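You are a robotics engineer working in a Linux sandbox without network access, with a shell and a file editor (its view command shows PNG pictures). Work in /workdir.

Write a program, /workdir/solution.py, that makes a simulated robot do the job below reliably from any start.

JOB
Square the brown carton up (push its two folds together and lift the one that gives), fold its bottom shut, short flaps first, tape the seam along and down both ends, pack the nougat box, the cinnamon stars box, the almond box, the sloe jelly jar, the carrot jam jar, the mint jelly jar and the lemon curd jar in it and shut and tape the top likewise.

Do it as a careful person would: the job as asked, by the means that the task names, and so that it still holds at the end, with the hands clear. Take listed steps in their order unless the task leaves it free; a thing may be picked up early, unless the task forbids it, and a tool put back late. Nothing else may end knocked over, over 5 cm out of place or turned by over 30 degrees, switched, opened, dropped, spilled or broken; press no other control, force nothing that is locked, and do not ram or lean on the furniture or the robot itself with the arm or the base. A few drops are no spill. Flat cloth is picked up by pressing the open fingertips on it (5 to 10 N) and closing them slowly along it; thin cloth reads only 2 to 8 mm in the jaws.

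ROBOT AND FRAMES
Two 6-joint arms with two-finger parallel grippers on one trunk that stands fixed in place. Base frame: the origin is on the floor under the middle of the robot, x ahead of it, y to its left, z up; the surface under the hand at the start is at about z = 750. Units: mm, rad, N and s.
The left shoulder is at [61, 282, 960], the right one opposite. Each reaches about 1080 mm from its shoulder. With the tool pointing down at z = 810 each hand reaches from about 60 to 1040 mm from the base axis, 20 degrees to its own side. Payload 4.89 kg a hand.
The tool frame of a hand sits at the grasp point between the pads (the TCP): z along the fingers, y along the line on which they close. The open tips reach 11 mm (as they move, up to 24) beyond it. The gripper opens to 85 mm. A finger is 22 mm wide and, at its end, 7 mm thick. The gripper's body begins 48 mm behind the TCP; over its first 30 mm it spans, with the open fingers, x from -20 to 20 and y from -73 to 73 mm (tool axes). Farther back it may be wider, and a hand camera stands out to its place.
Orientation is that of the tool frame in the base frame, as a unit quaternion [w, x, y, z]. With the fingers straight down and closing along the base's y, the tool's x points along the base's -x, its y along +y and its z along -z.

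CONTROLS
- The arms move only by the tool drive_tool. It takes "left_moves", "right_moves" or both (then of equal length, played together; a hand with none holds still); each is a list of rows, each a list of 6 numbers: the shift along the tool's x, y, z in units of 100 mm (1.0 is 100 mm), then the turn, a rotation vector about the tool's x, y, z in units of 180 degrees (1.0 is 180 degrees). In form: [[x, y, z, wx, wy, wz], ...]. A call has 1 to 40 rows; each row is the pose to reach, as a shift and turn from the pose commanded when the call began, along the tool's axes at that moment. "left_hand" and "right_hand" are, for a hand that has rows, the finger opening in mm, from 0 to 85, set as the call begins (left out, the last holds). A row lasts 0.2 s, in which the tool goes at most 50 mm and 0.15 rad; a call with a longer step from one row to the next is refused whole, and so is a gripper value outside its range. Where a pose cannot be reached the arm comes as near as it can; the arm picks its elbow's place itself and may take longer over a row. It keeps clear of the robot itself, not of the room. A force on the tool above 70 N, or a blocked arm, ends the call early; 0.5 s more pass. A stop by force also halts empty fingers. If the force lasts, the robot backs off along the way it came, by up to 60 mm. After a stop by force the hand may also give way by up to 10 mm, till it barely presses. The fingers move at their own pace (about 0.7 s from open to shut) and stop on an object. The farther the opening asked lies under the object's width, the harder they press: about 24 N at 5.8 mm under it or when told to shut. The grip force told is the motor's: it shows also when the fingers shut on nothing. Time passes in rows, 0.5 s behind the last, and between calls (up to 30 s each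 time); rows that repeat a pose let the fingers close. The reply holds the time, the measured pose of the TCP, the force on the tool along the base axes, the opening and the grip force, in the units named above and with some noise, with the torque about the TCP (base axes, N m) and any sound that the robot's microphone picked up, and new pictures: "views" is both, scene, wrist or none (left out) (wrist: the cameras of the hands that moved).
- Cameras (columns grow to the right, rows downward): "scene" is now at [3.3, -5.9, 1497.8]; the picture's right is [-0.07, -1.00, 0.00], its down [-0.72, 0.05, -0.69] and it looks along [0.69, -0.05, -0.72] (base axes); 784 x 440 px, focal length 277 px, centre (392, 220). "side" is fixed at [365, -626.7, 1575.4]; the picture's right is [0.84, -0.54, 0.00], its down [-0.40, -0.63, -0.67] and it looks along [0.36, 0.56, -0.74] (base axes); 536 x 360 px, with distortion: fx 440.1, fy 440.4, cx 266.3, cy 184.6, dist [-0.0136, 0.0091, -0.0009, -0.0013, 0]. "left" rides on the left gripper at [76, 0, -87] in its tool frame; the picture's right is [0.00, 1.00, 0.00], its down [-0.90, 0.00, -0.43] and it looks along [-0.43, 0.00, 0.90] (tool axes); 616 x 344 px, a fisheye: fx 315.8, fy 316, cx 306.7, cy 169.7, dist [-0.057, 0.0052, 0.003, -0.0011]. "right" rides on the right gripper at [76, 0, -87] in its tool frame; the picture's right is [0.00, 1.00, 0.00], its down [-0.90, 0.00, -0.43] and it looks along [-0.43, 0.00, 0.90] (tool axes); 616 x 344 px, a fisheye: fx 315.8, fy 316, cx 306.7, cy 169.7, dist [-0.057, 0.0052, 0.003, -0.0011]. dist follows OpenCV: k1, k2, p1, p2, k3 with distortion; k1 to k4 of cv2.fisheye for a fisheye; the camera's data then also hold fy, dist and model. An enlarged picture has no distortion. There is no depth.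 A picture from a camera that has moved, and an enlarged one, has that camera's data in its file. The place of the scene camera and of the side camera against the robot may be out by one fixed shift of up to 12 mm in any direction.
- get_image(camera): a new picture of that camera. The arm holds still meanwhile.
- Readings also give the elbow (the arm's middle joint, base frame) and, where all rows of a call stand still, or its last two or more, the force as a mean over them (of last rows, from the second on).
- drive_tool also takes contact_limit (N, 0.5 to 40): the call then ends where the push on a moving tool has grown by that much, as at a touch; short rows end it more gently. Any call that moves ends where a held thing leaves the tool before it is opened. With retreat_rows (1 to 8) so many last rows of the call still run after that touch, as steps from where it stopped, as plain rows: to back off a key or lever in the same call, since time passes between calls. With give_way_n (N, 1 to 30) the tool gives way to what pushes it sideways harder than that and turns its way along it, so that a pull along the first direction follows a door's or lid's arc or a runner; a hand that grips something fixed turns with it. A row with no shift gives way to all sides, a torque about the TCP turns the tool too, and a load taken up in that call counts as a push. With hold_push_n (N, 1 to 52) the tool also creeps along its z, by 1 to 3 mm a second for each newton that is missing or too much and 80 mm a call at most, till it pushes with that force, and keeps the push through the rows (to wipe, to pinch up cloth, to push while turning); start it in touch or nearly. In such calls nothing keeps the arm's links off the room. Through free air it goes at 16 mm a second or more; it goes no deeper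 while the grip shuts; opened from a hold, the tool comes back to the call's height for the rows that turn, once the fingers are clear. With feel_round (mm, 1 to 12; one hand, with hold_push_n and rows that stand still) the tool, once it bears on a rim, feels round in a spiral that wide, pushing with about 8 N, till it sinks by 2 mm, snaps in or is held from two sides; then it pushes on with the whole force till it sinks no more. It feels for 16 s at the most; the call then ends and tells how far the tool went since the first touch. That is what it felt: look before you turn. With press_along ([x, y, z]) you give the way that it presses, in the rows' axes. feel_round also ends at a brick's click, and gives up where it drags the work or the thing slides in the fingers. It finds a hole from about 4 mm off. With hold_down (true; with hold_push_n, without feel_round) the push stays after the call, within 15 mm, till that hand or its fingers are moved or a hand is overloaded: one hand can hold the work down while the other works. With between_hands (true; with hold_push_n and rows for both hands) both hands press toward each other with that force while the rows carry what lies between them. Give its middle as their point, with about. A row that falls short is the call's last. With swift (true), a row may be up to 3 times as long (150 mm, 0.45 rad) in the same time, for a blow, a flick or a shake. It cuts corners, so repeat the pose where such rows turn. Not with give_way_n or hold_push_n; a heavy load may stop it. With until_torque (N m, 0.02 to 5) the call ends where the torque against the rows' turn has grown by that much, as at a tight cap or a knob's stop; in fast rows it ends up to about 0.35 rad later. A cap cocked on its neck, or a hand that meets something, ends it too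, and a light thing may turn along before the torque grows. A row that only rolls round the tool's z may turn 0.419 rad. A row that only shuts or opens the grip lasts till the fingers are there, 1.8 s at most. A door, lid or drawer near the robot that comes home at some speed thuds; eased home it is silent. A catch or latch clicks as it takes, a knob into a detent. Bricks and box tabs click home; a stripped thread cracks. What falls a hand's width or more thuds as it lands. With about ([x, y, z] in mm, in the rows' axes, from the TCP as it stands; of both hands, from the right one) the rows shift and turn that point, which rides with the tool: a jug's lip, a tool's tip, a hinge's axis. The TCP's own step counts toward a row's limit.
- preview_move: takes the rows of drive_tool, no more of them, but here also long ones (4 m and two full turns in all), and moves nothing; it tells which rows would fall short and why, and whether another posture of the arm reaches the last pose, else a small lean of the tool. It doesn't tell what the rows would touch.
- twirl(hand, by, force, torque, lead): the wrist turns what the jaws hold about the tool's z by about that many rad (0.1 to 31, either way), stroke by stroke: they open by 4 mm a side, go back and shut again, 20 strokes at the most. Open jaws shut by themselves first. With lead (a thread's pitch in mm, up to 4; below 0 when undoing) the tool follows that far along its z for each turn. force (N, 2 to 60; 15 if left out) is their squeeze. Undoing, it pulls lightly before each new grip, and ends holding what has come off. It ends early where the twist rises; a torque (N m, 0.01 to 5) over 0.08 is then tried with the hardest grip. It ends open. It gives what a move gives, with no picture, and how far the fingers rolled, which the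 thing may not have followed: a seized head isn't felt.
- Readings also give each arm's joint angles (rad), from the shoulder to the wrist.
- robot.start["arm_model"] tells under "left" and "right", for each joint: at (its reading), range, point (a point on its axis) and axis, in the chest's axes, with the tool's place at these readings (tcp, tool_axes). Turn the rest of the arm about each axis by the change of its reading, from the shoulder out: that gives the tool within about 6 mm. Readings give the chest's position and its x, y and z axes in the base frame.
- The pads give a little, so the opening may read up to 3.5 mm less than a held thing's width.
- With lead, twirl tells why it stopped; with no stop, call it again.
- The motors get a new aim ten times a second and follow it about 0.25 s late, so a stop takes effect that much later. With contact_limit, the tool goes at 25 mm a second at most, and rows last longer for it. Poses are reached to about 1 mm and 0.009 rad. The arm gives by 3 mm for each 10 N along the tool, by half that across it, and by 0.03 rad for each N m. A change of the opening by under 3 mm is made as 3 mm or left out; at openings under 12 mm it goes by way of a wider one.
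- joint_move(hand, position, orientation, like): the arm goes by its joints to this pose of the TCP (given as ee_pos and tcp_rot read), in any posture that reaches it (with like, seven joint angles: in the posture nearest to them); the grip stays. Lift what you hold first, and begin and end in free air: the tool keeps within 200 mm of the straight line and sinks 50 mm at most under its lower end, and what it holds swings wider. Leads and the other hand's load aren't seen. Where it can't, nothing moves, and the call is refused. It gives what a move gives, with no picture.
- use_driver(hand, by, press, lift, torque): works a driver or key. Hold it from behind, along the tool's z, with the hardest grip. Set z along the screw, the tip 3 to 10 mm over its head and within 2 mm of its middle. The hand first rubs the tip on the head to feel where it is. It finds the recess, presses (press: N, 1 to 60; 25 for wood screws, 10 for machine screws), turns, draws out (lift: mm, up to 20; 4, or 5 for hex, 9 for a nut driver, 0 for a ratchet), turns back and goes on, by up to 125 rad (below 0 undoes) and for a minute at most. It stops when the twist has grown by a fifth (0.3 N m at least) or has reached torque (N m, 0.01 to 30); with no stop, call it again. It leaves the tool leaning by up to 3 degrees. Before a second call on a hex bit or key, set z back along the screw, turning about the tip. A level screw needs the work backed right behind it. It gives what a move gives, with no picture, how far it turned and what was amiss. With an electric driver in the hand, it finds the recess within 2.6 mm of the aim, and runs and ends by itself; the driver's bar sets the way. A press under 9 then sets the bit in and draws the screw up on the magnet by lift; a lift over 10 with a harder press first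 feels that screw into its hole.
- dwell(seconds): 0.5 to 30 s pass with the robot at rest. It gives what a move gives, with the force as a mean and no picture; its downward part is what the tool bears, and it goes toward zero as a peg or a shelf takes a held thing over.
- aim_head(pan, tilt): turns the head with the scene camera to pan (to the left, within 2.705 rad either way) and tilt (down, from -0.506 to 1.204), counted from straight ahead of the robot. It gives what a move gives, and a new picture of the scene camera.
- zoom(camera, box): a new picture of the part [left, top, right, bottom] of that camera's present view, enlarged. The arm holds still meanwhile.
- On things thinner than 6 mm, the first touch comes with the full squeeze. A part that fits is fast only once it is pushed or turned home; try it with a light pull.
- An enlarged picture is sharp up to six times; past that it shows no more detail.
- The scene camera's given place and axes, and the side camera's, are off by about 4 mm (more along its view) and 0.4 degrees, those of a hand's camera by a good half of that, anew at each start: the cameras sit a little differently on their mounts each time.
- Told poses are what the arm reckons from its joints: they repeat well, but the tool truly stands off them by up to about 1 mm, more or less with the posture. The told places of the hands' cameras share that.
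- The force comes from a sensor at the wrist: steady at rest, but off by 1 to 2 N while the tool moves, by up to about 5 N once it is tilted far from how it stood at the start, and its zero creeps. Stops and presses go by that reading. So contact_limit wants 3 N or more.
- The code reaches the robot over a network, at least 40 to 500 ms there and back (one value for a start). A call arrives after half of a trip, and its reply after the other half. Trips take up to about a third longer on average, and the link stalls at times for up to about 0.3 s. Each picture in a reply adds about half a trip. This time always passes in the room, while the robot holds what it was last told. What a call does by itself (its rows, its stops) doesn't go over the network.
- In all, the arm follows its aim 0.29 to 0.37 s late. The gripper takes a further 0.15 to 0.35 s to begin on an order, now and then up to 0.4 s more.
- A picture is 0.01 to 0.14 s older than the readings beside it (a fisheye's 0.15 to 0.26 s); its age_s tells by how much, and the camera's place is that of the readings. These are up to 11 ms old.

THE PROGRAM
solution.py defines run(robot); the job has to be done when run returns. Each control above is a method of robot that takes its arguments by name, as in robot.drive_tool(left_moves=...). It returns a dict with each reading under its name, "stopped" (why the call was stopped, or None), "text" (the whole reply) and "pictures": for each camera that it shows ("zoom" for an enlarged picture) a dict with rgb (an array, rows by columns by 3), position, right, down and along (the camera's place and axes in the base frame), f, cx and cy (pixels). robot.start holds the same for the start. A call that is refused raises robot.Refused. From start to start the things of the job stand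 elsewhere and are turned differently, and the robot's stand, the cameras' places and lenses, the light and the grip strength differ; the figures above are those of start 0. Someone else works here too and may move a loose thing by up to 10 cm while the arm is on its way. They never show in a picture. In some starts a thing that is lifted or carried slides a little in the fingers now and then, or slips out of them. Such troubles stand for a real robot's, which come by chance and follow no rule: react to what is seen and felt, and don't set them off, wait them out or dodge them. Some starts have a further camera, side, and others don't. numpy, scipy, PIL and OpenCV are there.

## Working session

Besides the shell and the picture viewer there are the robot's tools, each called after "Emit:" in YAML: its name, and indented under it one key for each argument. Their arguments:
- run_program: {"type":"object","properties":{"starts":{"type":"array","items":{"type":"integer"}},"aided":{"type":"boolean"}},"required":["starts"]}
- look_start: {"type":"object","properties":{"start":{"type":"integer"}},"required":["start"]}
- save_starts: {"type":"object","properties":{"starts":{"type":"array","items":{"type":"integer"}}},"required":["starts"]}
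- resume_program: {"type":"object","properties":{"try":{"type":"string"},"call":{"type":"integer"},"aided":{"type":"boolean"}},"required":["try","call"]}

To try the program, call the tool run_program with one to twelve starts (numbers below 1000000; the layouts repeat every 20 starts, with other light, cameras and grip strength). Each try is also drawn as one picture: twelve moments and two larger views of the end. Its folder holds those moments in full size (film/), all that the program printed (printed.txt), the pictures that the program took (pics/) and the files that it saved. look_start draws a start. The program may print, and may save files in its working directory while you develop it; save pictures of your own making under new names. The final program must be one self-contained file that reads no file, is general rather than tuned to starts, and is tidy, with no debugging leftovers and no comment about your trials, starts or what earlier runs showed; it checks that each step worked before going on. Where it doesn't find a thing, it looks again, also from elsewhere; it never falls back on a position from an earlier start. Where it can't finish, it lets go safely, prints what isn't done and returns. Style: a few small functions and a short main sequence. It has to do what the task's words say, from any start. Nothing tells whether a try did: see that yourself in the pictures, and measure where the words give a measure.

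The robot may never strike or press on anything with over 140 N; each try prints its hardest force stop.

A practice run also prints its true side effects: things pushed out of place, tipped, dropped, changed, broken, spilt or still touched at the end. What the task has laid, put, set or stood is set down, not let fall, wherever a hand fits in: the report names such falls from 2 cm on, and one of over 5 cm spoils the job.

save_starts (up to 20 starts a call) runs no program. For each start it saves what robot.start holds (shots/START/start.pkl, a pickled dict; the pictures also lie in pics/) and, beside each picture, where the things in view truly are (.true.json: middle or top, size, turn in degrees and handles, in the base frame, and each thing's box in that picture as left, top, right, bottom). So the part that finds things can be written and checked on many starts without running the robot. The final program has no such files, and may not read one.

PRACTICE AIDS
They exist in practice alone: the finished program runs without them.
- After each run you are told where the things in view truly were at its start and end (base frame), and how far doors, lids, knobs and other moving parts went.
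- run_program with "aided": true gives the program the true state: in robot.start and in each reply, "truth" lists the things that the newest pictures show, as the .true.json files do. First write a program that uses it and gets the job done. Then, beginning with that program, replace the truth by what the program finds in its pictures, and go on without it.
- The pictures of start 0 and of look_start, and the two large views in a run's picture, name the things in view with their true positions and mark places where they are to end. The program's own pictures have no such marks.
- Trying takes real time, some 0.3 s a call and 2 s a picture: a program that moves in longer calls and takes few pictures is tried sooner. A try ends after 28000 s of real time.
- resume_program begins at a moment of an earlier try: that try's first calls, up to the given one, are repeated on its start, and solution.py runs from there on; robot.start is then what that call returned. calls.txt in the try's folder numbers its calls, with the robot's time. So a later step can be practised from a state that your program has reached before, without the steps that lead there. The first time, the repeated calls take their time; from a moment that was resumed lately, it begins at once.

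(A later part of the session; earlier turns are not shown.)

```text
truly, at the start (base frame, mm): brown carton middle [599.0, 32.0, 764.0], turned -90.0 degrees; nougat box middle [553.0, -463.0, 792.0], turned 3.0 degrees; brown carton inside top [557.0, 32.0, 838.0], turned -90.0 degrees; cinnamon stars box middle [748.0, -119.0, 792.0], turned -73.0 degrees; almond box middle [700.0, -426.0, 792.0], turned 12.0 degrees; sloe jelly jar middle [773.0, 301.0, 794.0], turned -153.0 degrees; carrot jam jar middle [521.0, 233.0, 794.0], turned 78.0 degrees; mint jelly jar middle [741.0, 185.0, 794.0], turned -158.0 degrees; lemon curd jar middle [619.0, 267.0, 794.0], turned -23.0 degrees; red tape gun middle [601.0, -309.0, 791.0], turned 3.0 degrees; brown carton left wall middle [600.0, 64.0, 770.0], turned to 2.0 degrees (shut 90.0, open 0.0); brown carton left bottom flap middle [518.0, 65.0, 770.0], turned to 0.0 degrees (shut 90.0, open 0.0); brown carton left top flap middle [681.0, 64.0, 770.0], turned to 0.0 degrees (shut 90.0, open 0.0); brown carton front bottom flap middle [514.0, 32.0, 764.0], turned to -0.0 degrees (shut 90.0, open 0.0); brown carton front top flap middle [685.0, 31.0, 764.0], turned to -0.0 degrees (shut 90.0, open 0.0); brown carton back top flap middle [684.0, -114.0, 773.0], turned to 0.0 degrees (shut 90.0, open 0.0)
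truly, at the end (base frame, mm): brown carton middle [548.0, -75.0, 883.0], turned -4.0 degrees; nougat box middle [553.0, -463.0, 792.0], turned 3.0 degrees; brown carton inside top [553.0, -1.0, 926.0], turned -4.0 degrees; cinnamon stars box middle [752.0, -118.0, 792.0], turned -80.0 degrees; almond box middle [700.0, -426.0, 792.0], turned 12.0 degrees; sloe jelly jar middle [773.0, 301.0, 794.0], turned -153.0 degrees; carrot jam jar middle [521.0, 233.0, 794.0], turned 78.0 degrees; mint jelly jar middle [741.0, 185.0, 794.0], turned -158.0 degrees; lemon curd jar middle [619.0, 267.0, 794.0], turned -23.0 degrees; brown carton front bottom flap middle [550.0, -38.0, 931.0], turned to 90.3 degrees (shut 90.0, open 0.0); red tape gun middle [615.0, -318.0, 791.0], turned 3.0 degrees; brown carton back wall middle [557.0, 74.0, 883.0], turned to 90.1 degrees (shut 90.0, open 0.0); brown carton back bottom flap middle [555.0, 37.0, 931.0], turned to 90.3 degrees (shut 90.0, open 0.0); brown carton right bottom flap middle [622.0, -5.0, 928.0], turned to 90.0 degrees (shut 90.0, open 0.0); brown carton left bottom flap middle [483.0, 4.0, 928.0], turned to 90.0 degrees (shut 90.0, open 0.0); brown carton front top flap middle [548.0, -75.0, 798.0], turned to -0.2 degrees (shut 90.0, open 0.0)
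truly, parts that move: brown carton left wall turns from 90 (shut) to 0 (open) degrees: 2 at the start, 2 to 94.9 on the way, 89.9 at the end; brown carton left bottom flap turns from 90 (shut) to 0 (open) degrees: 0 at the start, -1.3 to 97.8 on the way, 90 at the end; brown carton left top flap turns from 90 (shut) to 0 (open) degrees: 0 at the start, 0 to 0 on the way, 0 at the end; brown carton front bottom flap turns from 90 (shut) to 0 (open) degrees: -0 at the start, -1.1 to 90.3 on the way, 90.3 at the end; brown carton front top flap turns from 90 (shut) to 0 (open) degrees: -0 at the start, -0.2 to -0 on the way, -0.2 at the end; brown carton back top flap turns from 90 (shut) to 0 (open) degrees: 0 at the start, 0 to 1.4 on the way, 1.4 at the end; brown carton back bottom flap turns from 90 (shut) to 0 (open) degrees: 0 at the start, -1.2 to 90.5 on the way, 90.3 at the end; brown carton back wall turns from 90 (shut) to 0 (open) degrees: 178 at the start, 85.1 to 178 on the way, 90.1 at the end

start 58: the program ran to its end; ended at 293 s after 132 calls; force stops 0; side effects: none; picture: runs/037_start58/film.png
truly, at the start (base frame, mm): brown carton middle [551.0, 150.0, 764.0], turned -90.0 degrees; nougat box middle [580.0, -317.0, 792.0], turned -90.0 degrees; brown carton inside top [508.0, 150.0, 838.0], turned -90.0 degrees; cinnamon stars box middle [646.0, -318.0, 792.0], turned -90.0 degrees; almond box middle [715.0, -335.0, 792.0], turned 83.0 degrees; sloe jelly jar middle [694.0, 357.0, 794.0], turned 6.0 degrees; carrot jam jar middle [474.0, 334.0, 794.0], turned -88.0 degrees; mint jelly jar middle [578.0, 391.0, 794.0], turned 141.0 degrees; lemon curd jar middle [614.0, 300.0, 794.0], turned -10.0 degrees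; red tape gun middle [552.0, -191.0, 791.0], turned 3.0 degrees; brown carton back wall middle [550.0, 5.0, 773.0], turned to 178.0 degrees (shut 90.0, open 0.0); brown carton back top flap middle [635.0, 5.0, 773.0], turned to 0.0 degrees (shut 90.0, open 0.0); brown carton back bottom flap middle [465.0, 6.0, 773.0], turned to 0.0 degrees (shut 90.0, open 0.0); brown carton left top flap middle [632.0, 182.0, 770.0], turned to 0.0 degrees (shut 90.0, open 0.0); brown carton left wall middle [551.0, 183.0, 770.0], turned to 2.0 degrees (shut 90.0, open 0.0); parcel work board middle [560.0, 33.0, 756.0], turned -90.0 degrees
truly, at the end (base frame, mm): brown carton middle [529.0, -18.0, 883.0], turned -4.0 degrees; nougat box middle [580.0, -317.0, 792.0], turned -90.0 degrees; brown carton inside top [534.0, 56.0, 926.0], turned -4.0 degrees; cinnamon stars box middle [646.0, -318.0, 792.0], turned -90.0 degrees; almond box middle [715.0, -335.0, 792.0], turned 83.0 degrees; sloe jelly jar middle [694.0, 357.0, 794.0], turned 6.0 degrees; carrot jam jar middle [474.0, 334.0, 794.0], turned -88.0 degrees; mint jelly jar middle [578.0, 391.0, 794.0], turned 141.0 degrees; lemon curd jar middle [614.0, 300.0, 794.0], turned -10.0 degrees; brown carton back bottom flap middle [537.0, 93.0, 931.0], turned to 90.3 degrees (shut 90.0, open 0.0); brown carton back wall middle [540.0, 130.0, 883.0], turned to 90.1 degrees (shut 90.0, open 0.0); brown carton left bottom flap middle [465.0, 61.0, 928.0], turned to 90.0 degrees (shut 90.0, open 0.0); red tape gun middle [570.0, -190.0, 791.0], turned 4.0 degrees; brown carton right bottom flap middle [604.0, 51.0, 928.0], turned to 90.0 degrees (shut 90.0, open 0.0); brown carton front bottom flap middle [532.0, 19.0, 931.0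], turned to 90.3 degrees (shut 90.0, open 0.0); brown carton left wall middle [428.0, 64.0, 883.0], turned to 89.9 degrees (shut 90.0, open 0.0)
truly, parts that move: brown carton back wall turns from 90 (shut) to 0 (open) degrees: 178 at the start, 85.1 to 178 on the way, 90.1 at the end; brown carton back top flap turns from 90 (shut) to 0 (open) degrees: 0 at the start, 0 to 0 on the way, 0 at the end; brown carton back bottom flap turns from 90 (shut) to 0 (open) degrees: 0 at the start, -1.5 to 90.6 on the way, 90.3 at the end; brown carton left top flap turns from 90 (shut) to 0 (open) degrees: 0 at the start, 0 to 0 on the way, 0 at the end; brown carton left wall turns from 90 (shut) to 0 (open) degrees: 2 at the start, 2 to 94.9 on the way, 89.9 at the end; brown carton left bottom flap turns from 90 (shut) to 0 (open) degrees: 0 at the start, -1.9 to 97.7 on the way, 90 at the end; brown carton front bottom flap turns from 90 (shut) to 0 (open) degrees: -0 at the start, -1.3 to 90.3 on the way, 90.3 at the end; brown carton front top flap turns from 90 (shut) to 0 (open) degrees: -0 at the start, -0.5 to -0 on the way, -0.5 at the end

start 63: the program ran to its end; ended at 228 s after 101 calls; force stops 0; side effects: none; picture: runs/037_start63/film.png
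truly, at the start (base frame, mm): brown carton middle [555.0, 137.0, 764.0], turned -90.0 degrees; nougat box middle [554.0, -358.0, 792.0], turned 146.0 degrees; brown carton inside top [513.0, 137.0, 838.0], turned -90.0 degrees; cinnamon stars box middle [653.0, -330.0, 792.0], turned -90.0 degrees; almond box middle [715.0, -362.0, 792.0], turned 73.0 degrees; sloe jelly jar middle [574.0, 397.0, 794.0], turned 143.0 degrees; carrot jam jar middle [469.0, 359.0, 794.0], turned 117.0 degrees; mint jelly jar middle [706.0, 366.0, 794.0], turned 158.0 degrees; lemon curd jar middle [692.0, 292.0, 794.0], turned -84.0 degrees; brown carton left wall middle [555.0, 170.0, 770.0], turned to 2.0 degrees (shut 90.0, open 0.0); brown carton left top flap middle [636.0, 170.0, 770.0], turned to 0.0 degrees (shut 90.0, open 0.0); red tape gun middle [559.0, -204.0, 791.0], turned 3.0 degrees; brown carton left bottom flap middle [474.0, 170.0, 770.0], turned to 0.0 degrees (shut 90.0, open 0.0); brown carton front top flap middle [640.0, 137.0, 764.0], turned to -0.0 degrees (shut 90.0, open 0.0); brown carton back wall middle [555.0, -7.0, 773.0], turned to 178.0 degrees (shut 90.0, open 0.0); brown carton front bottom flap middle [470.0, 137.0, 764.0], turned to -0.0 degrees (shut 90.0, open 0.0)
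truly, at the end (base frame, mm): brown carton middle [525.0, -29.0, 883.0], turned -6.0 degrees; nougat box middle [554.0, -358.0, 792.0], turned 146.0 degrees; brown carton inside top [532.0, 45.0, 926.0], turned -6.0 degrees; cinnamon stars box middle [653.0, -330.0, 792.0], turned -90.0 degrees; almond box middle [715.0, -362.0, 792.0], turned 73.0 degrees; sloe jelly jar middle [574.0, 397.0, 794.0], turned 143.0 degrees; carrot jam jar middle [469.0, 359.0, 794.0], turned 117.0 degrees; mint jelly jar middle [706.0, 366.0, 794.0], turned 158.0 degrees; lemon curd jar middle [692.0, 292.0, 794.0], turned -84.0 degrees; brown carton back bottom flap middle [536.0, 83.0, 931.0], turned to 90.3 degrees (shut 90.0, open 0.0); brown carton back wall middle [540.0, 119.0, 883.0], turned to 90.1 degrees (shut 90.0, open 0.0); red tape gun middle [571.0, -204.0, 791.0], turned 3.0 degrees; brown carton left bottom flap middle [463.0, 53.0, 928.0], turned to 90.0 degrees (shut 90.0, open 0.0); brown carton front bottom flap middle [528.0, 8.0, 931.0], turned to 90.3 degrees (shut 90.0, open 0.0); brown carton right bottom flap middle [602.0, 38.0, 928.0], turned to 90.0 degrees (shut 90.0, open 0.0); brown carton left wall middle [426.0, 56.0, 883.0], turned to 89.9 degrees (shut 90.0, open 0.0)
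truly, parts that move: brown carton left wall turns from 90 (shut) to 0 (open) degrees: 2 at the start, 2 to 94.7 on the way, 89.9 at the end; brown carton left top flap turns from 90 (shut) to 0 (open) degrees: 0 at the start, 0 to 0 on the way, 0 at the end; brown carton left bottom flap turns from 90 (shut) to 0 (open) degrees: 0 at the start, -1.8 to 99.4 on the way, 90 at the end; brown carton front top flap turns from 90 (shut) to 0 (open) degrees: -0 at the start, -0.5 to 0.1 on the way, 0.1 at the end; brown carton back wall turns from 90 (shut) to 0 (open) degrees: 178 at the start, 85.3 to 178 on the way, 90.1 at the end; brown carton front bottom flap turns from 90 (shut) to 0 (open) degrees: -0 at the start, -1.4 to 90.3 on the way, 90.3 at the end; brown carton back top flap turns from 90 (shut) to 0 (open) degrees: 0 at the start, 0 to 0 on the way, 0 at the end; brown carton back bottom flap turns from 90 (shut) to 0 (open) degrees: 0 at the start, -1.4 to 90.6 on the way, 90.3 at the end

start 71: the program ran to its end; ended at 225 s after 101 calls; force stops 0; side effects: none; picture: runs/037_start71/film.png
truly, at the start (base frame, mm): brown carton middle [601.0, 24.0, 764.0], turned -90.0 degrees; nougat box middle [629.0, -443.0, 792.0], turned -90.0 degrees; brown carton inside top [558.0, 25.0, 838.0], turned -90.0 degrees; cinnamon stars box middle [701.0, -467.0, 792.0], turned 61.0 degrees; almond box middle [761.0, -444.0, 792.0], turned -90.0 degrees; sloe jelly jar middle [717.0, 283.0, 794.0], turned -167.0 degrees; carrot jam jar middle [580.0, 245.0, 794.0], turned -106.0 degrees; mint jelly jar middle [670.0, 184.0, 794.0], turned -19.0 degrees; lemon curd jar middle [749.0, 171.0, 794.0], turned 167.0 degrees; red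 tape gun middle [601.0, -317.0, 791.0], turned 3.0 degrees; brown carton left bottom flap middle [520.0, 58.0, 770.0], turned to 0.0 degrees (shut 90.0, open 0.0); brown carton left wall middle [601.0, 57.0, 770.0], turned to 2.0 degrees (shut 90.0, open 0.0); brown carton back wall middle [599.0, -120.0, 773.0], turned to 178.0 degrees (shut 90.0, open 0.0); brown carton back bottom flap middle [514.0, -120.0, 773.0], turned to 0.0 degrees (shut 90.0, open 0.0); brown carton front bottom flap middle [515.0, 25.0, 764.0], turned to -0.0 degrees (shut 90.0, open 0.0); brown carton back top flap middle [684.0, -121.0, 773.0], turned to 0.0 degrees (shut 90.0, open 0.0)
truly, at the end (base frame, mm): brown carton middle [546.0, -75.0, 883.0], turned -4.0 degrees; nougat box middle [629.0, -443.0, 792.0], turned -90.0 degrees; brown carton inside top [551.0, -1.0, 926.0], turned -4.0 degrees; cinnamon stars box middle [701.0, -467.0, 792.0], turned 61.0 degrees; almond box middle [761.0, -444.0, 792.0], turned -90.0 degrees; sloe jelly jar middle [717.0, 283.0, 794.0], turned -167.0 degrees; carrot jam jar middle [580.0, 245.0, 794.0], turned -106.0 degrees; mint jelly jar middle [670.0, 184.0, 794.0], turned -19.0 degrees; lemon curd jar middle [749.0, 171.0, 794.0], turned 167.0 degrees; brown carton front bottom flap middle [548.0, -38.0, 931.0], turned to 90.3 degrees (shut 90.0, open 0.0); red tape gun middle [610.0, -318.0, 791.0], turned 2.0 degrees; brown carton back wall middle [557.0, 74.0, 883.0], turned to 90.2 degrees (shut 90.0, open 0.0); brown carton back bottom flap middle [555.0, 37.0, 931.0], turned to 90.3 degrees (shut 90.0, open 0.0); brown carton right bottom flap middle [621.0, -6.0, 928.0], turned to 90.0 degrees (shut 90.0, open 0.0); brown carton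 left bottom flap middle [482.0, 5.0, 928.0], turned to 90.0 degrees (shut 90.0, open 0.0); brown carton front top flap middle [546.0, -75.0, 798.0], turned to -0.1 degrees (shut 90.0, open 0.0)
truly, parts that move: brown carton left bottom flap turns from 90 (shut) to 0 (open) degrees: 0 at the start, -2 to 98.7 on the way, 90 at the end; brown carton left wall turns from 90 (shut) to 0 (open) degrees: 2 at the start, 2 to 94.4 on the way, 89.8 at the end; brown carton back wall turns from 90 (shut) to 0 (open) degrees: 178 at the start, 85.6 to 178 on the way, 90.2 at the end; brown carton back bottom flap turns from 90 (shut) to 0 (open) degrees: 0 at the start, -1.5 to 90.5 on the way, 90.3 at the end; brown carton front bottom flap turns from 90 (shut) to 0 (open) degrees: -0 at the start, -1.5 to 90.3 on the way, 90.3 at the end; brown carton back top flap turns from 90 (shut) to 0 (open) degrees: 0 at the start, 0 to 0 on the way, 0 at the end; brown carton right bottom flap turns from 90 (shut) to 0 (open) degrees: -0 at the start, -0 to 99.3 on the way, 90 at the end; brown carton right wall turns from 90 (shut) to 0 (open) degrees: 2 at the start, 2 to 92.5 on the way, 89.8 at the end

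start 75: the program ran to its end; ended at 282 s after 134 calls; force stops 0; side effects: none; picture: runs/037_start75/film.png
truly, at the start (base frame, mm): brown carton middle [555.0, 137.0, 764.0], turned -90.0 degrees; nougat box middle [558.0, -320.0, 792.0], turned 20.0 degrees; brown carton inside top [513.0, 137.0, 838.0], turned -90.0 degrees; cinnamon stars box middle [653.0, -330.0, 792.0], turned -90.0 degrees; almond box middle [719.0, -330.0, 792.0], turned -90.0 degrees; sloe jelly jar middle [621.0, 357.0, 794.0], turned -14.0 degrees; carrot jam jar middle [715.0, 48.0, 794.0], turned -178.0 degrees; mint jelly jar middle [455.0, 299.0, 794.0], turned 110.0 degrees; lemon curd jar middle [720.0, 301.0, 794.0], turned 36.0 degrees; brown carton left top flap middle [636.0, 170.0, 770.0], turned to 0.0 degrees (shut 90.0, open 0.0); brown carton left wall middle [555.0, 170.0, 770.0], turned to 2.0 degrees (shut 90.0, open 0.0); red tape gun middle [558.0, -204.0, 791.0], turned 3.0 degrees; brown carton front top flap middle [640.0, 137.0, 764.0], turned to -0.0 degrees (shut 90.0, open 0.0); brown carton left bottom flap middle [474.0, 170.0, 770.0], turned to 0.0 degrees (shut 90.0, open 0.0); brown carton front bottom flap middle [470.0, 137.0, 764.0], turned to -0.0 degrees (shut 90.0, open 0.0); brown carton back wall middle [555.0, -8.0, 773.0], turned to 178.0 degrees (shut 90.0, open 0.0)
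truly, at the end (base frame, mm): brown carton middle [524.0, -34.0, 883.0], turned -5.0 degrees; nougat box middle [558.0, -320.0, 792.0], turned 20.0 degrees; brown carton inside top [531.0, 40.0, 926.0], turned -5.0 degrees; cinnamon stars box middle [653.0, -330.0, 792.0], turned -90.0 degrees; almond box middle [719.0, -330.0, 792.0], turned -90.0 degrees; sloe jelly jar middle [621.0, 357.0, 794.0], turned -14.0 degrees; carrot jam jar middle [715.0, 48.0, 794.0], turned -178.0 degrees; mint jelly jar middle [455.0, 299.0, 794.0], turned 110.0 degrees; lemon curd jar middle [720.0, 301.0, 794.0], turned 36.0 degrees; brown carton back bottom flap middle [534.0, 77.0, 931.0], turned to 90.3 degrees (shut 90.0, open 0.0); brown carton back wall middle [538.0, 114.0, 883.0], turned to 90.0 degrees (shut 90.0, open 0.0); red tape gun middle [579.0, -203.0, 791.0], turned 4.0 degrees; brown carton front bottom flap middle [528.0, 3.0, 931.0], turned to 90.3 degrees (shut 90.0, open 0.0); brown carton left bottom flap middle [461.0, 46.0, 928.0], turned to 90.0 degrees (shut 90.0, open 0.0); brown carton right bottom flap middle [601.0, 34.0, 928.0], turned to 90.0 degrees (shut 90.0, open 0.0); brown carton left wall middle [425.0, 50.0, 883.0], turned to 90.0 degrees (shut 90.0, open 0.0)
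truly, parts that move: brown carton left top flap turns from 90 (shut) to 0 (open) degrees: 0 at the start, 0 to 0 on the way, 0 at the end; brown carton left wall turns from 90 (shut) to 0 (open) degrees: 2 at the start, 2 to 95.7 on the way, 90 at the end; brown carton front top flap turns from 90 (shut) to 0 (open) degrees: -0 at the start, -0.3 to 0.1 on the way, -0.3 at the end; brown carton left bottom flap turns from 90 (shut) to 0 (open) degrees: 0 at the start, -1.3 to 99.3 on the way, 90 at the end; brown carton front bottom flap turns from 90 (shut) to 0 (open) degrees: -0 at the start, -1.5 to 90.3 on the way, 90.3 at the end; brown carton back wall turns from 90 (shut) to 0 (open) degrees: 178 at the start, 84.3 to 178 on the way, 90 at the end; brown carton back top flap turns from 90 (shut) to 0 (open) degrees: 0 at the start, 0 to 1.2 on the way, 1.2 at the end; brown carton back bottom flap turns from 90 (shut) to 0 (open) degrees: 0 at the start, -1.5 to 90.6 on the way, 90.3 at the end

start 79: the program ran to its end; ended at 236 s after 99 calls; force stops 0; side effects: none; picture: runs/037_start79/film.png
truly, at the start (base frame, mm): brown carton middle [555.0, 137.0, 764.0], turned -90.0 degrees; nougat box middle [507.0, -314.0, 792.0], turned 170.0 degrees; brown carton inside top [513.0, 137.0, 838.0], turned -90.0 degrees; cinnamon stars box middle [634.0, -357.0, 792.0], turned 108.0 degrees; almond box middle [719.0, -330.0, 792.0], turned -90.0 degrees; sloe jelly jar middle [659.0, 302.0, 794.0], turned 71.0 degrees; carrot jam jar middle [637.0, 379.0, 794.0], turned -60.0 degrees; mint jelly jar middle [539.0, 406.0, 794.0], turned 53.0 degrees; lemon curd jar middle [450.0, 315.0, 794.0], turned -62.0 degrees; red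 tape gun middle [559.0, -204.0, 791.0], turned 3.0 degrees; brown carton left wall middle [555.0, 170.0, 770.0], turned to 2.0 degrees (shut 90.0, open 0.0); brown carton left bottom flap middle [474.0, 170.0, 770.0], turned to 0.0 degrees (shut 90.0, open 0.0); brown carton back wall middle [555.0, -7.0, 773.0], turned to 178.0 degrees (shut 90.0, open 0.0); brown carton back bottom flap middle [470.0, -7.0, 773.0], turned to 0.0 degrees (shut 90.0, open 0.0); brown carton left top flap middle [636.0, 170.0, 770.0], turned to 0.0 degrees (shut 90.0, open 0.0); brown carton front bottom flap middle [470.0, 137.0, 764.0], turned to -0.0 degrees (shut 90.0, open 0.0)
truly, at the end (base frame, mm): brown carton middle [526.0, -34.0, 883.0], turned -5.0 degrees; nougat box middle [507.0, -314.0, 792.0], turned 171.0 degrees; brown carton inside top [532.0, 40.0, 926.0], turned -5.0 degrees; cinnamon stars box middle [634.0, -357.0, 792.0], turned 108.0 degrees; almond box middle [719.0, -330.0, 792.0], turned -90.0 degrees; sloe jelly jar middle [659.0, 302.0, 794.0], turned 71.0 degrees; carrot jam jar middle [637.0, 379.0, 794.0], turned -60.0 degrees; mint jelly jar middle [539.0, 406.0, 794.0], turned 53.0 degrees; lemon curd jar middle [450.0, 315.0, 794.0], turned -62.0 degrees; brown carton back bottom flap middle [535.0, 77.0, 931.0], turned to 90.3 degrees (shut 90.0, open 0.0); brown carton back wall middle [538.0, 114.0, 883.0], turned to 90.0 degrees (shut 90.0, open 0.0); red tape gun middle [568.0, -205.0, 791.0], turned 3.0 degrees; brown carton front bottom flap middle [529.0, 3.0, 931.0], turned to 90.3 degrees (shut 90.0, open 0.0); brown carton left bottom flap middle [462.0, 46.0, 928.0], turned to 90.0 degrees (shut 90.0, open 0.0); brown carton right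 bottom flap middle [601.0, 34.0, 928.0], turned to 90.0 degrees (shut 90.0, open 0.0); brown carton left wall middle [425.0, 49.0, 883.0], turned to 90.0 degrees (shut 90.0, open 0.0)
truly, parts that move: brown carton left wall turns from 90 (shut) to 0 (open) degrees: 2 at the start, 2 to 95.1 on the way, 90 at the end; brown carton left bottom flap turns from 90 (shut) to 0 (open) degrees: 0 at the start, -2 to 98 on the way, 90 at the end; brown carton back wall turns from 90 (shut) to 0 (open) degrees: 178 at the start, 84.9 to 178 on the way, 90 at the end; brown carton back bottom flap turns from 90 (shut) to 0 (open) degrees: 0 at the start, -1.5 to 90.5 on the way, 90.3 at the end; brown carton left top flap turns from 90 (shut) to 0 (open) degrees: 0 at the start, 0 to 0 on the way, 0 at the end; brown carton front bottom flap turns from 90 (shut) to 0 (open) degrees: -0 at the start, -1.5 to 90.3 on the way, 90.3 at the end; brown carton front top flap turns from 90 (shut) to 0 (open) degrees: -0 at the start, -0.1 to -0 on the way, -0.1 at the end; brown carton back top flap turns from 90 (shut) to 0 (open) degrees: 0 at the start, 0 to 1.4 on the way, 1.4 at the end
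```

```bash
cd /workdir; for d in runs/037_start*; do echo "$d: $(grep -E 'Trouble|taped|gun straight' $d/log.txt | sed -E 's/Trouble: (stopped in )?/!/; s/^ +//' | cut -c1-70 | tr '\n' '|')"; done; sed -n '/== tape/,$p' runs/037_start52/log.txt | cut -c1-250 | head -50
```

```text
runs/037_start40: gun straight True -5.0 90|taped False 0.81 0.78 0.77 0.77 0.76 0.71 0.74 0.72 0.73 0.74 0.74 0.7|!the tape does not lie all along the seam and down the near end|!the fingers met something on their way|!the fingers met something on their way|
runs/037_start42: gun straight True -5.0 91|taped False 0.86 0.84 0.84 0.84 0.82 -0.02 -0.01 -0.03 -0.02 0.77 0.75|!the tape does not lie all along the seam and down the near end|gun straight True -4.0 90|taped True 0.85 0.84 0.84 0.84 0.81 0.79 0.78 0.79 0.78 0.77 0.77 0.77|taped False 0.08 0.09|!the tape does not go down the far end|!the fingers met something on their way|
runs/037_start45: !a pose was out of reach|!the carton was not found|!the carton was not found|
runs/037_start52: gun straight True -6.0 90|taped True 0.82 0.81 0.76 0.76 0.73 0.73 0.74 0.72 0.71 0.73 0.72 0.72|taped False 0.15 0.14|!the tape does not go down the far end|!the fingers met something on their way|!the fingers met something on their way|
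runs/037_start53: gun straight True -5.0 90|taped True 0.82 0.78 0.79 0.76 0.75 0.74 0.72 0.72 0.70 0.70 0.69 0.70|taped False 0.16 0.14|!the tape does not go down the far end|gun straight True -3.0 91|taped True 0.81 0.79 0.77 0.77 0.75 0.74 0.73 0.72 0.72 0.70 0.70 0.71|taped False 0.14 0.14|!the tape does not go down the far end|!the fingers met something on their way|
runs/037_start56: gun straight True -5.0 90|taped True 0.78 0.75 0.76 0.73 0.74 0.69 0.72 0.71 0.72 0.69 0.69 0.67|taped False 0.17 0.14|!the tape does not go down the far end|gun straight True -5.0 90|taped True 0.78 0.75 0.72 0.75 0.73 0.68 0.71 0.73 0.69 0.69 0.70 0.67|taped False 0.17 0.17|!the tape does not go down the far end|!the fingers met something on their way|
runs/037_start57: gun straight True -3.0 91|taped True 0.85 0.79 0.79 0.79 0.78 0.72 0.73 0.73 0.71 0.72 0.72 0.75|taped False 0.13 0.11|!the tape does not go down the far end|gun straight True -3.0 90|taped True 0.86 0.81 0.76 0.78 0.80 0.74 0.73 0.74 0.75 0.77 0.75 0.71|taped False 0.12 0.08|!the tape does not go down the far end|!the fingers met something on their way|
runs/037_start58: gun straight True -4.0 91|taped True 0.80 0.78 0.78 0.77 0.74 0.72 0.75 0.71 0.74 0.72 0.69 0.71|taped False 0.16 0.14|!the tape does not go down the far end|gun straight True -3.0 90|taped True 0.80 0.77 0.78 0.78 0.75 0.72 0.75 0.73 0.72 0.71 0.70 0.70|taped False 0.14 0.13|!the tape does not go down the far end|!the fingers met something on their way|
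runs/037_start63: gun straight True -5.0 91|taped True 0.79 0.78 0.77 0.74 0.73 0.71 0.73 0.72 0.71 0.71 0.72 0.67|taped False 0.15 0.12|!the tape does not go down the far end|!the fingers met something on their way|!the fingers met something on their way|
runs/037_start71: gun straight True -4.0 91|taped True 0.80 0.80 0.79 0.78 0.76 0.75 0.74 0.73 0.74 0.73 0.73 0.71|taped False 0.08 0.08|!the tape does not go down the far end|!the fingers met something on their way|!the fingers met something on their way|
runs/037_start75: gun straight True -4.0 91|taped True 0.80 0.80 0.77 0.77 0.75 0.75 0.75 0.73 0.74 0.75 0.72 0.70|taped False 0.16 0.14|!the tape does not go down the far end|gun straight True -1.0 92|taped True 0.80 0.78 0.80 0.77 0.76 0.73 0.74 0.73 0.71 0.73 0.72 0.72|taped False 0.13 0.12|!the tape does not go down the far end|!the fingers met something on their way|
runs/037_start79: gun straight True -5.0 90|taped True 0.89 0.86 0.86 0.85 0.80 0.81 0.81 0.78 0.80 0.79 0.79 0.78|taped False 0.12 0.10|!the tape does not go down the far end|!the fingers met something on their way|!the fingers met something on their way|
== tape the bottom #43 t104 w866
  #44 t110 R13 [614.3 -253.7 944.8] F[-0.3 -0.7 0.6] w44.1 g0.1 
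   top tape g wrist q62 [644.6 -241.7 815.0] err [-1.3 1.2 y-0.1]
  #47 t114 R7 [506.5 -274.6 841.7] F[-0.6 -4.5 2.5] w44.1 g0.1 
  #48 t118 R3 [556.4 -272.5 792.2] F[-1.7 -3.8 2.4] w44.1 g0.1 
  #49 t120 R3 [556.1 -272.8 792.3] F[-2.6 -4.7 3.9] w21.8 g38.7 
  #50 t124 R18 [418.8 -160.9 1166.7] F[-1.2 -2.1 -5.1] w21.8 g38.9 
   #50 ~ red tape gun [608.0, -254.0, 791.0] -> [465.0, -164.0, 1135.0] yaw -6.0 tilt 90
   gun straight True -6.0 90
   carton True bottom up (45, 88, 50, 88) [557.8 -2.0 -5.3 90.1] err [0.6 -0.3 -0.3 -0.1] q40/30 | rb86 Kb49 lb87 fb44
  #54 t133 L20 [486.3 4.1 955.0] F[-0.2 0.5 11.0] w56.6 g1.6 
  #55 t134 L2 [486.2 3.7 954.5] F[0.6 1.6 16.3] w56.9 g3.0 
  #56 t138 R12 [742.6 -20.2 1074.2] F[-1.6 1.1 -6.3] w21.8 g39.2 
   #56 ~ red tape gun [465.0, -164.0, 1135.0] -> [754.0, -20.0, 1017.0] yaw 179.0 tilt 90
  #57 t139 R4 [722.8 -19.0 1075.3] F[5.6 1.0 -6.3] w21.8 g39.1 
   #57 ~ red tape gun [754.0, -20.0, 1017.0] -> [737.0, -19.0, 1019.0] yaw 179.0 tilt 90
  #58 t141 R4 [723.1 -18.8 1117.4] F[3.6 1.0 -6.6] w21.8 g38.7 ['heard: rip']
   #58 ~ red tape gun [737.0, -19.0, 1019.0] -> [737.0, -19.0, 1061.0] yaw -178.0 tilt 90
  #59 t143 R7 [595.4 -6.4 1136.8] F[-1.0 -0.6 -5.2] w21.8 g38.8 
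   #59 ~ red tape gun [737.0, -19.0, 1061.0] -> [637.0, -9.0, 1095.0] yaw -6.0 tilt 90
  #60 t144 R3 [595.5 -7.1 1130.0] F[1.5 -1.8 1.2] w21.8 g38.4 ['heard: rip']
   #60 ~ red tape gun [637.0, -9.0, 1095.0] -> [638.0, -10.0, 1090.0] yaw -6.0 tilt 90
  #61 t146 R5 [524.2 -0.6 1131.8] F[0.2 -1.4 6.5] w21.8 g39.0 ['heard: rip']
   #61 ~ red tape gun [638.0, -10.0, 1090.0] -> [568.0, -3.0, 1092.0] yaw -5.0 tilt 90
  #62 t148 L13 [471.2 38.8 985.0] F[1.1 0.7 -1.0] w0.0 g31.3 ['stopped in row 3 (left hand): the held thing left the tool; the commanded pose is now the measured one']
  #63 t151 L11 [635.7 78.5 989.1] F[3.3 1.5 -0.9] w0.0 g31.5 
  #64 t154 L8 [640.6 23.1 957.7] F[0.6 1.8 8.7] w0.0 g29.1 
  #65 t155 L2 [640.3 23.2 957.3] F[-0.2 2.1 20.7] w0.0 g29.0 
  #66 t159 R16 [293.2 21.2 1061.7] F[-5.0 -2.3 -2.6] w21.8 g38.9 ['heard: rip, rip, rip']
   #66 ~ red tape gun [568.0, -3.0, 1092.0] -> [350.0, 18.0, 1044.0] yaw -5.0 tilt 91
  #67 t160 R3 [303.0 20.7 1062.0] F[-14.4 -0.5 -1.8] w22.2 g38.9 ['heard: rip']
   #67 ~ red tape gun [350.0, 18.0, 1044.0] -> [359.0, 17.0, 1041.0] yaw -5.0 tilt 91
  #68 t162 R2 [301.6 20.9 1061.8] F[-10.7 -0.9 -4.3] w22.2 g38.7 
  #69 t164 R10 [348.8 17.0 1055.9] F[-13.6 -0.1 -3.0] w22.6 g39.1 ['heard: rip, snap']
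   #69 ~ red tape gun [359.0, 17.0, 1041.0] -> [396.0, 14.0, 1019.0] yaw -5.0 tilt 91
  #70 t166 R2 [322.5 18.8 1064.8] F[-1.3 -1.4 -4.1] w21.8 g39.0 
   #70 ~ red tape gun [396.0, 14.0, 1019.0] -> [372.0, 15.0, 1032.0] yaw -6.0 tilt 90
  #71 t168 L8 [579.6 213.4 1096.8] F[3.2 1.4 -1.5] w0.0 g32.0 R8 [331.3 -100.9 1109.6] F[-1.7 -1.7 -4.4] w21.8 g38.7 
   #71 ~ red tape gun [372.0, 15.0, 1032.0] -> [381.0, -104.0, 1076.0] yaw -6.0 tilt 90
  #72 t174 R25 [566.5 -272.7 797.3] F[-1.8 -4.3 -1.8] w21.8 g39.0 
   #72 ~ red tape gun [381.0, -104.0, 1076.0] -> [623.0, -253.0, 798.0] yaw 2.0 tilt 2
  #73 t176 R3 [567.3 -272.0 797.6] F[-1.0 -4.5 2.4] w44.5 g0.1 
   #73 ~ red tape gun [623.0, -253.0, 798.0] -> [624.0, -252.0, 791.0] yaw 3.0 tilt 0
  #74 t178 R4 [520.9 -273.1 966.5] F[-1.4 -4.6 1.6] w44.5 g0.1 
   carton True bottom up (90, 90, 90, 90) [557.5 -3.8 -4.5 89.9] err [-0.8 -0.1 -0.5 0.0] q31/33 | rb90 Kb90 lb90 fb90
   taped True 0.82 0.81 0.76 0.76 0.73 0.73 0.74 0.72 0.71 0.73 0.72 0.72 0.72 0.71 0.72 0.68 0.63
  #77 t184 L12 [678.3 7.8 1024.2] F[0.4 -0.2 -0.8] w0.0 g31.9 
  #80 t189 L13 [540.1 360.0 1129.0] F[0.8 -0.4 -0.4] w0.0 g31.3 
   taped False 0.15 0.14
Trouble: the tape does not go down the far end
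```

```bash
cd /workdir; sed -n '/== stand/,$p' runs/037_start45/log.txt | cut -c1-420 | head -14
```

```text
== stand it bottom up #24 t42 w305
   carton True lying (0, 0, 0, 0) [557.8 -32.1 -0.2 33.6] err [2.8 -1.9 -0.2 -1.7] q36/10 | 
  #26 t49 L23 [414.2 63.6 814.7] F[-4.1 -0.3 -0.8] w38.1 g0.1 R23 [412.1 -147.0 811.8] F[3.1 1.0 1.4] w38.1 g0.1 ["right hand out of reach, approached as far as the arm can: row 19 (row 19: the arm would meet the robot's body; short by 16.0 mm and 0.035 rad)"]
Trouble: a pose was out of reach
  #27 t51 L3 [414.2 63.7 814.6] F[-4.2 -0.4 -1.3] w47.9 g0.0 R3 [412.0 -147.0 811.4] F[2.7 0.8 1.4] w47.9 g0.1 
  #28 t52 L1 [402.7 40.9 830.0] F[-4.3 0.0 -1.7] w47.9 g0.0 R1 [411.3 -148.7 813.4] F[1.4 1.0 1.0] w47.9 g0.1 ["right hand out of reach, approached as far as the arm can: row 1 (row 1: the arm would meet the robot's body; short by 28.0 mm and 0.0 rad)"]
  #29 t53 L16 [410.8 42.9 869.2] F[-4.7 0.1 -1.5] w47.9 g0.1 R16 [410.7 -149.1 848.2] F[2.0 0.5 1.0] w47.9 g0.1 ["right hand out of reach, approached as far as the arm can: row 1 (row 1: the arm would meet the robot's body; short by 6.0 mm and 0.0 rad)"]
   carton NOT FOUND ['15', '6', '16', '14']
Trouble: the carton was not found
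  #32 t58 L3 [411.1 42.7 868.9] F[-4.4 -0.2 -1.4] w58.0 g0.0 R3 [411.0 -149.2 848.1] F[2.3 1.1 0.6] w58.0 g0.0 
  #33 t59 L1 [399.4 20.0 884.6] F[-4.2 0.2 -1.2] w58.0 g0.1 R1 [411.0 -149.2 848.1] F[2.4 0.5 0.9] w58.0 g0.0 ["right hand out of reach, approached as far as the arm can: row 1 (row 1: the arm would meet the robot's body; short by 30.0 mm and 0.0 rad)"]
  #34 t60 L15 [399.3 19.8 884.5] F[-4.1 0.4 -1.4] w58.0 g0.0 R15 [411.1 -149.1 848.0] F[2.3 0.7 1.3] w58.0 g0.0 ["right hand out of reach, approached as far as the arm can: row 1 (row 1: the arm would meet the robot's body; short by 43.0 mm and 0.0 rad)"]
   carton NOT FOUND ['15', '8', '18', '18']
Trouble: the carton was not found
```

```bash
cd /workdir; ls; wc -l n/*; cat mk.sh; cat n/lib.py
```

```text
__pycache__
clr.py
data.py
depth.py
depth2.py
dev
fake.py
fake2.py
gaps.py
geo.py
mk.sh
mont.py
n
off.py
old
old2
packopt.py
pics
pr.py
runs
shots
solution.py
start0
t1.py
t10.py
t11.py
t2.py
t3.py
t4.py
t5.py
t6.py
t7.py
t8.py
t9.py
t_gun.py
t_sq.py
tf.py
tf2.py
tv.py
v
   61 n/dbg.py
  117 n/eyes.py
  175 n/lib.py
   47 n/main.py
  106 n/open.py
  139 n/pack.py
   37 n/pv.py
   13 n/pv2.py
   17 n/pv3.py
  199 n/see.py
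  183 n/shut.py
   79 n/spy.py
   59 n/x1.py
   42 n/x2.py
   29 n/x3.py
   35 n/x4.py
   41 n/x5.py
   20 n/x6.py
   26 n/x7.py
    9 n/xf.py
 1434 total
#!/bin/bash
cd /workdir; cat "${@/#/n/}" > solution.py; python3 -m py_compile solution.py
"""Two arms set a flat carton up, tape its bottom, pack it, and shut and tape its top."""
import re
from contextlib import suppress
from functools import partial
from itertools import chain

import cv2
import numpy as np
from scipy.optimize import linear_sum_assignment
from scipy.spatial.transform import Rotation

HANDS = ('left', 'right')
SIDE = {'left': 1, 'right': -1}
BOARD = 762
BOXES = ('nougat box', 'cinnamon stars box', 'almond box')
JARS = ('sloe jelly jar', 'carrot jam jar', 'mint jelly jar', 'lemon curd jar')
GUN = 'tape gun'


class Failed(Exception):
    """A step did not work."""


def require(condition, trouble):
    if not condition:
        raise Failed(trouble)


# ---------------------------------------------------------------- poses (4 x 4, mm and degrees)

inv, norm = np.linalg.inv, np.linalg.norm


def shift(x=0.0, y=0.0, z=0.0):
    pose = np.eye(4)
    pose[:3, 3] = x, y, z
    return pose


def turn(axis, degrees):
    pose = np.eye(4)
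    pose[:3, :3] = Rotation.from_euler(axis, degrees, degrees=True).as_matrix()
    return pose


def sin(degrees):
    return np.sin(np.radians(degrees))


def cos(degrees):
    return np.cos(np.radians(degrees))


def yaw_of(pose):
    return np.degrees(np.arctan2(pose[1, 0], pose[0, 0]))


def apart(a, b):
    return norm((a - b)[:3, 3])


def rotvec(a, b):
    return Rotation.from_matrix(a[:3, :3].T @ b[:3, :3]).as_rotvec()


def blend(a, b, part):
    pose = a.copy()
    pose[:3, 3] += part * (b - a)[:3, 3]
    pose[:3, :3] = a[:3, :3] @ Rotation.from_rotvec(part * rotvec(a, b)).as_matrix()
    return pose


def tip(opening=0):
    """From the fingertips back to the TCP."""
    return shift(z=13 * (opening / 85) ** 2 - 24)


DOWN = turn('y', 180)
PARKED = {hand: shift(540, 20 + 340 * side, 1130) @ turn('z', -60 * side) @ DOWN for hand, side in SIDE.items()}


def unwound(start, end):
    """The way from one downward pose to another on which the wrist does not wind up."""
    a, b = (yaw_of(pose @ DOWN) for pose in (start, end))
    return [shift(*(start + end)[:3, 3] / 2) @ turn('z', (a + b) / 2) @ DOWN] * int(abs(a - b) > 150) + [end]


# ---------------------------------------------------------------- the two arms

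class Arms:
    def __init__(self, robot):
        self.robot, self.reply = robot, robot.start
        self.aim = {hand: self.pose(hand) for hand in HANDS}
        self.carrying = set()
        self.heard = ''

    def pose(self, hand):
        pose = shift(*self.reply[hand + '_ee_pos'])
        pose[:3, :3] = Rotation.from_quat(np.roll(self.reply[hand + '_tcp_rot'], -1)).as_matrix()
        return pose

    def force(self, hand):
        return np.array(self.reply[hand + '_ft_force'])

    def width(self, hand):
        return self.reply[hand + '_gripper_width']

    def moved(self, hand, x=0.0, y=0.0, z=0.0):
        return shift(x, y, z) @ self.aim[hand]

    def move(self, left=None, right=None, grip=None, step=48, **options):
        """Take the hands through their poses side by side; true if a touch ended the move."""
        goals = {hand: np.reshape(poses, (-1, 4, 4)) for hand, poses in zip(HANDS, (left, right)) if poses is not None}
        rows = {hand: [self.aim[hand]] for hand in goals}
        for k in range(max(map(len, goals.values()))):
            legs = {hand: (rows[hand][-1], poses[min(k, len(poses) - 1)]) for hand, poses in goals.items()}
            count = int(max(max(apart(a, b) / step, norm(rotvec(a, b)) / 0.145) for a, b in legs.values())) + 1
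            for hand, (a, b) in legs.items():
                rows[hand] += [blend(a, b, (i + 1) / count) for i in range(count)]
        options.update({hand + '_hand': float(opening) for hand, opening in (grip or {}).items()})
        return any(self.drive({hand: poses[first:first + 40] for hand, poses in rows.items()}, options)
                   for first in range(1, len(rows[hand]), 40))

    def drive(self, rows, options):
        moves = {hand + '_moves': [[*map(float, (inv(self.aim[hand]) @ pose)[:3, 3] / 100),
                                    *map(float, rotvec(self.aim[hand], pose) / np.pi)] for pose in poses]
                 for hand, poses in rows.items()}
        self.reply = self.robot.drive_tool(**moves, **options)
        text, stopped = self.reply['text'], self.reply['stopped'] or ''
        self.heard += ' '.join(re.findall('heard: .*', text))
        touched = 'as much as was asked' in stopped
        for hand, poses in rows.items():
            short = f'{hand} hand out of reach' in text and apart(self.pose(hand), poses[-1]) > 3
            self.aim[hand] = self.pose(hand) if short or stopped and not touched else poses[-1].copy()
            if touched:
                self.aim[hand][:3, 3] = self.pose(hand)[:3, 3]
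        parted = re.search(r'row (\d+) \((\w+) hand\): the held thing left', stopped)
        if parted and parted[2] not in self.carrying:      # fingertips that only pressed on something came off it
            return self.move(**{hand: poses[int(parted[1]) - 1:] for hand, poses in rows.items()}, **options)
        if parted:
            self.carrying.remove(parted[2])
        require(touched or not stopped, stopped)
        require(all(float(mm) < 15 for mm in re.findall(r'short by ([\d.]+) mm', text)), 'a pose was out of reach')
        return touched

    def grip(self, **openings):
        self.move(**{hand: [self.aim[hand]] * 3 for hand in openings}, grip=openings)

    def settle(self, *hands):
        """Let hands that are in free air come to rest, and go on from where they truly are."""
        self.reply = self.robot.dwell(seconds=0.5)
        for hand in hands:
            self.aim[hand] = shift(*(self.pose(hand) - self.aim[hand])[:3, 3]) @ self.aim[hand]

    def park(self, *hands):
        """Go straight up clear of the work, then aside, out of the scene camera's view."""
        ways = {hand: [self.moved(hand, z=max(0, 1020 - self.aim[hand][2, 3])), *unwound(self.aim[hand], PARKED[hand])]
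                for hand in hands if apart(self.aim[hand], PARKED[hand]) > 5}
        if ways:
            self.move(**ways)

    def close_in(self, hand, grasp, back):
        """Go the last mm to a grasp by feel, in case something is in the way."""
        self.move(**{hand: [grasp @ shift(z=-back), grasp]}, contact_limit=6)
        require(apart(self.pose(hand), grasp) < 4, 'the fingers met something on their way')

    def press_down(self, hand, newtons):
        """Go down till the hand bears on the work with about that force."""
        for _ in range(4):
            missing = newtons - self.force(hand)[2]
            if abs(missing) < 0.2 * newtons:
                return
            self.move(**{hand: [self.moved(hand, z=-np.clip(0.35 * missing, -5, 5))] * 2})
        require(self.force(hand)[2] > newtons / 2, 'the hand found nothing to press on')
```

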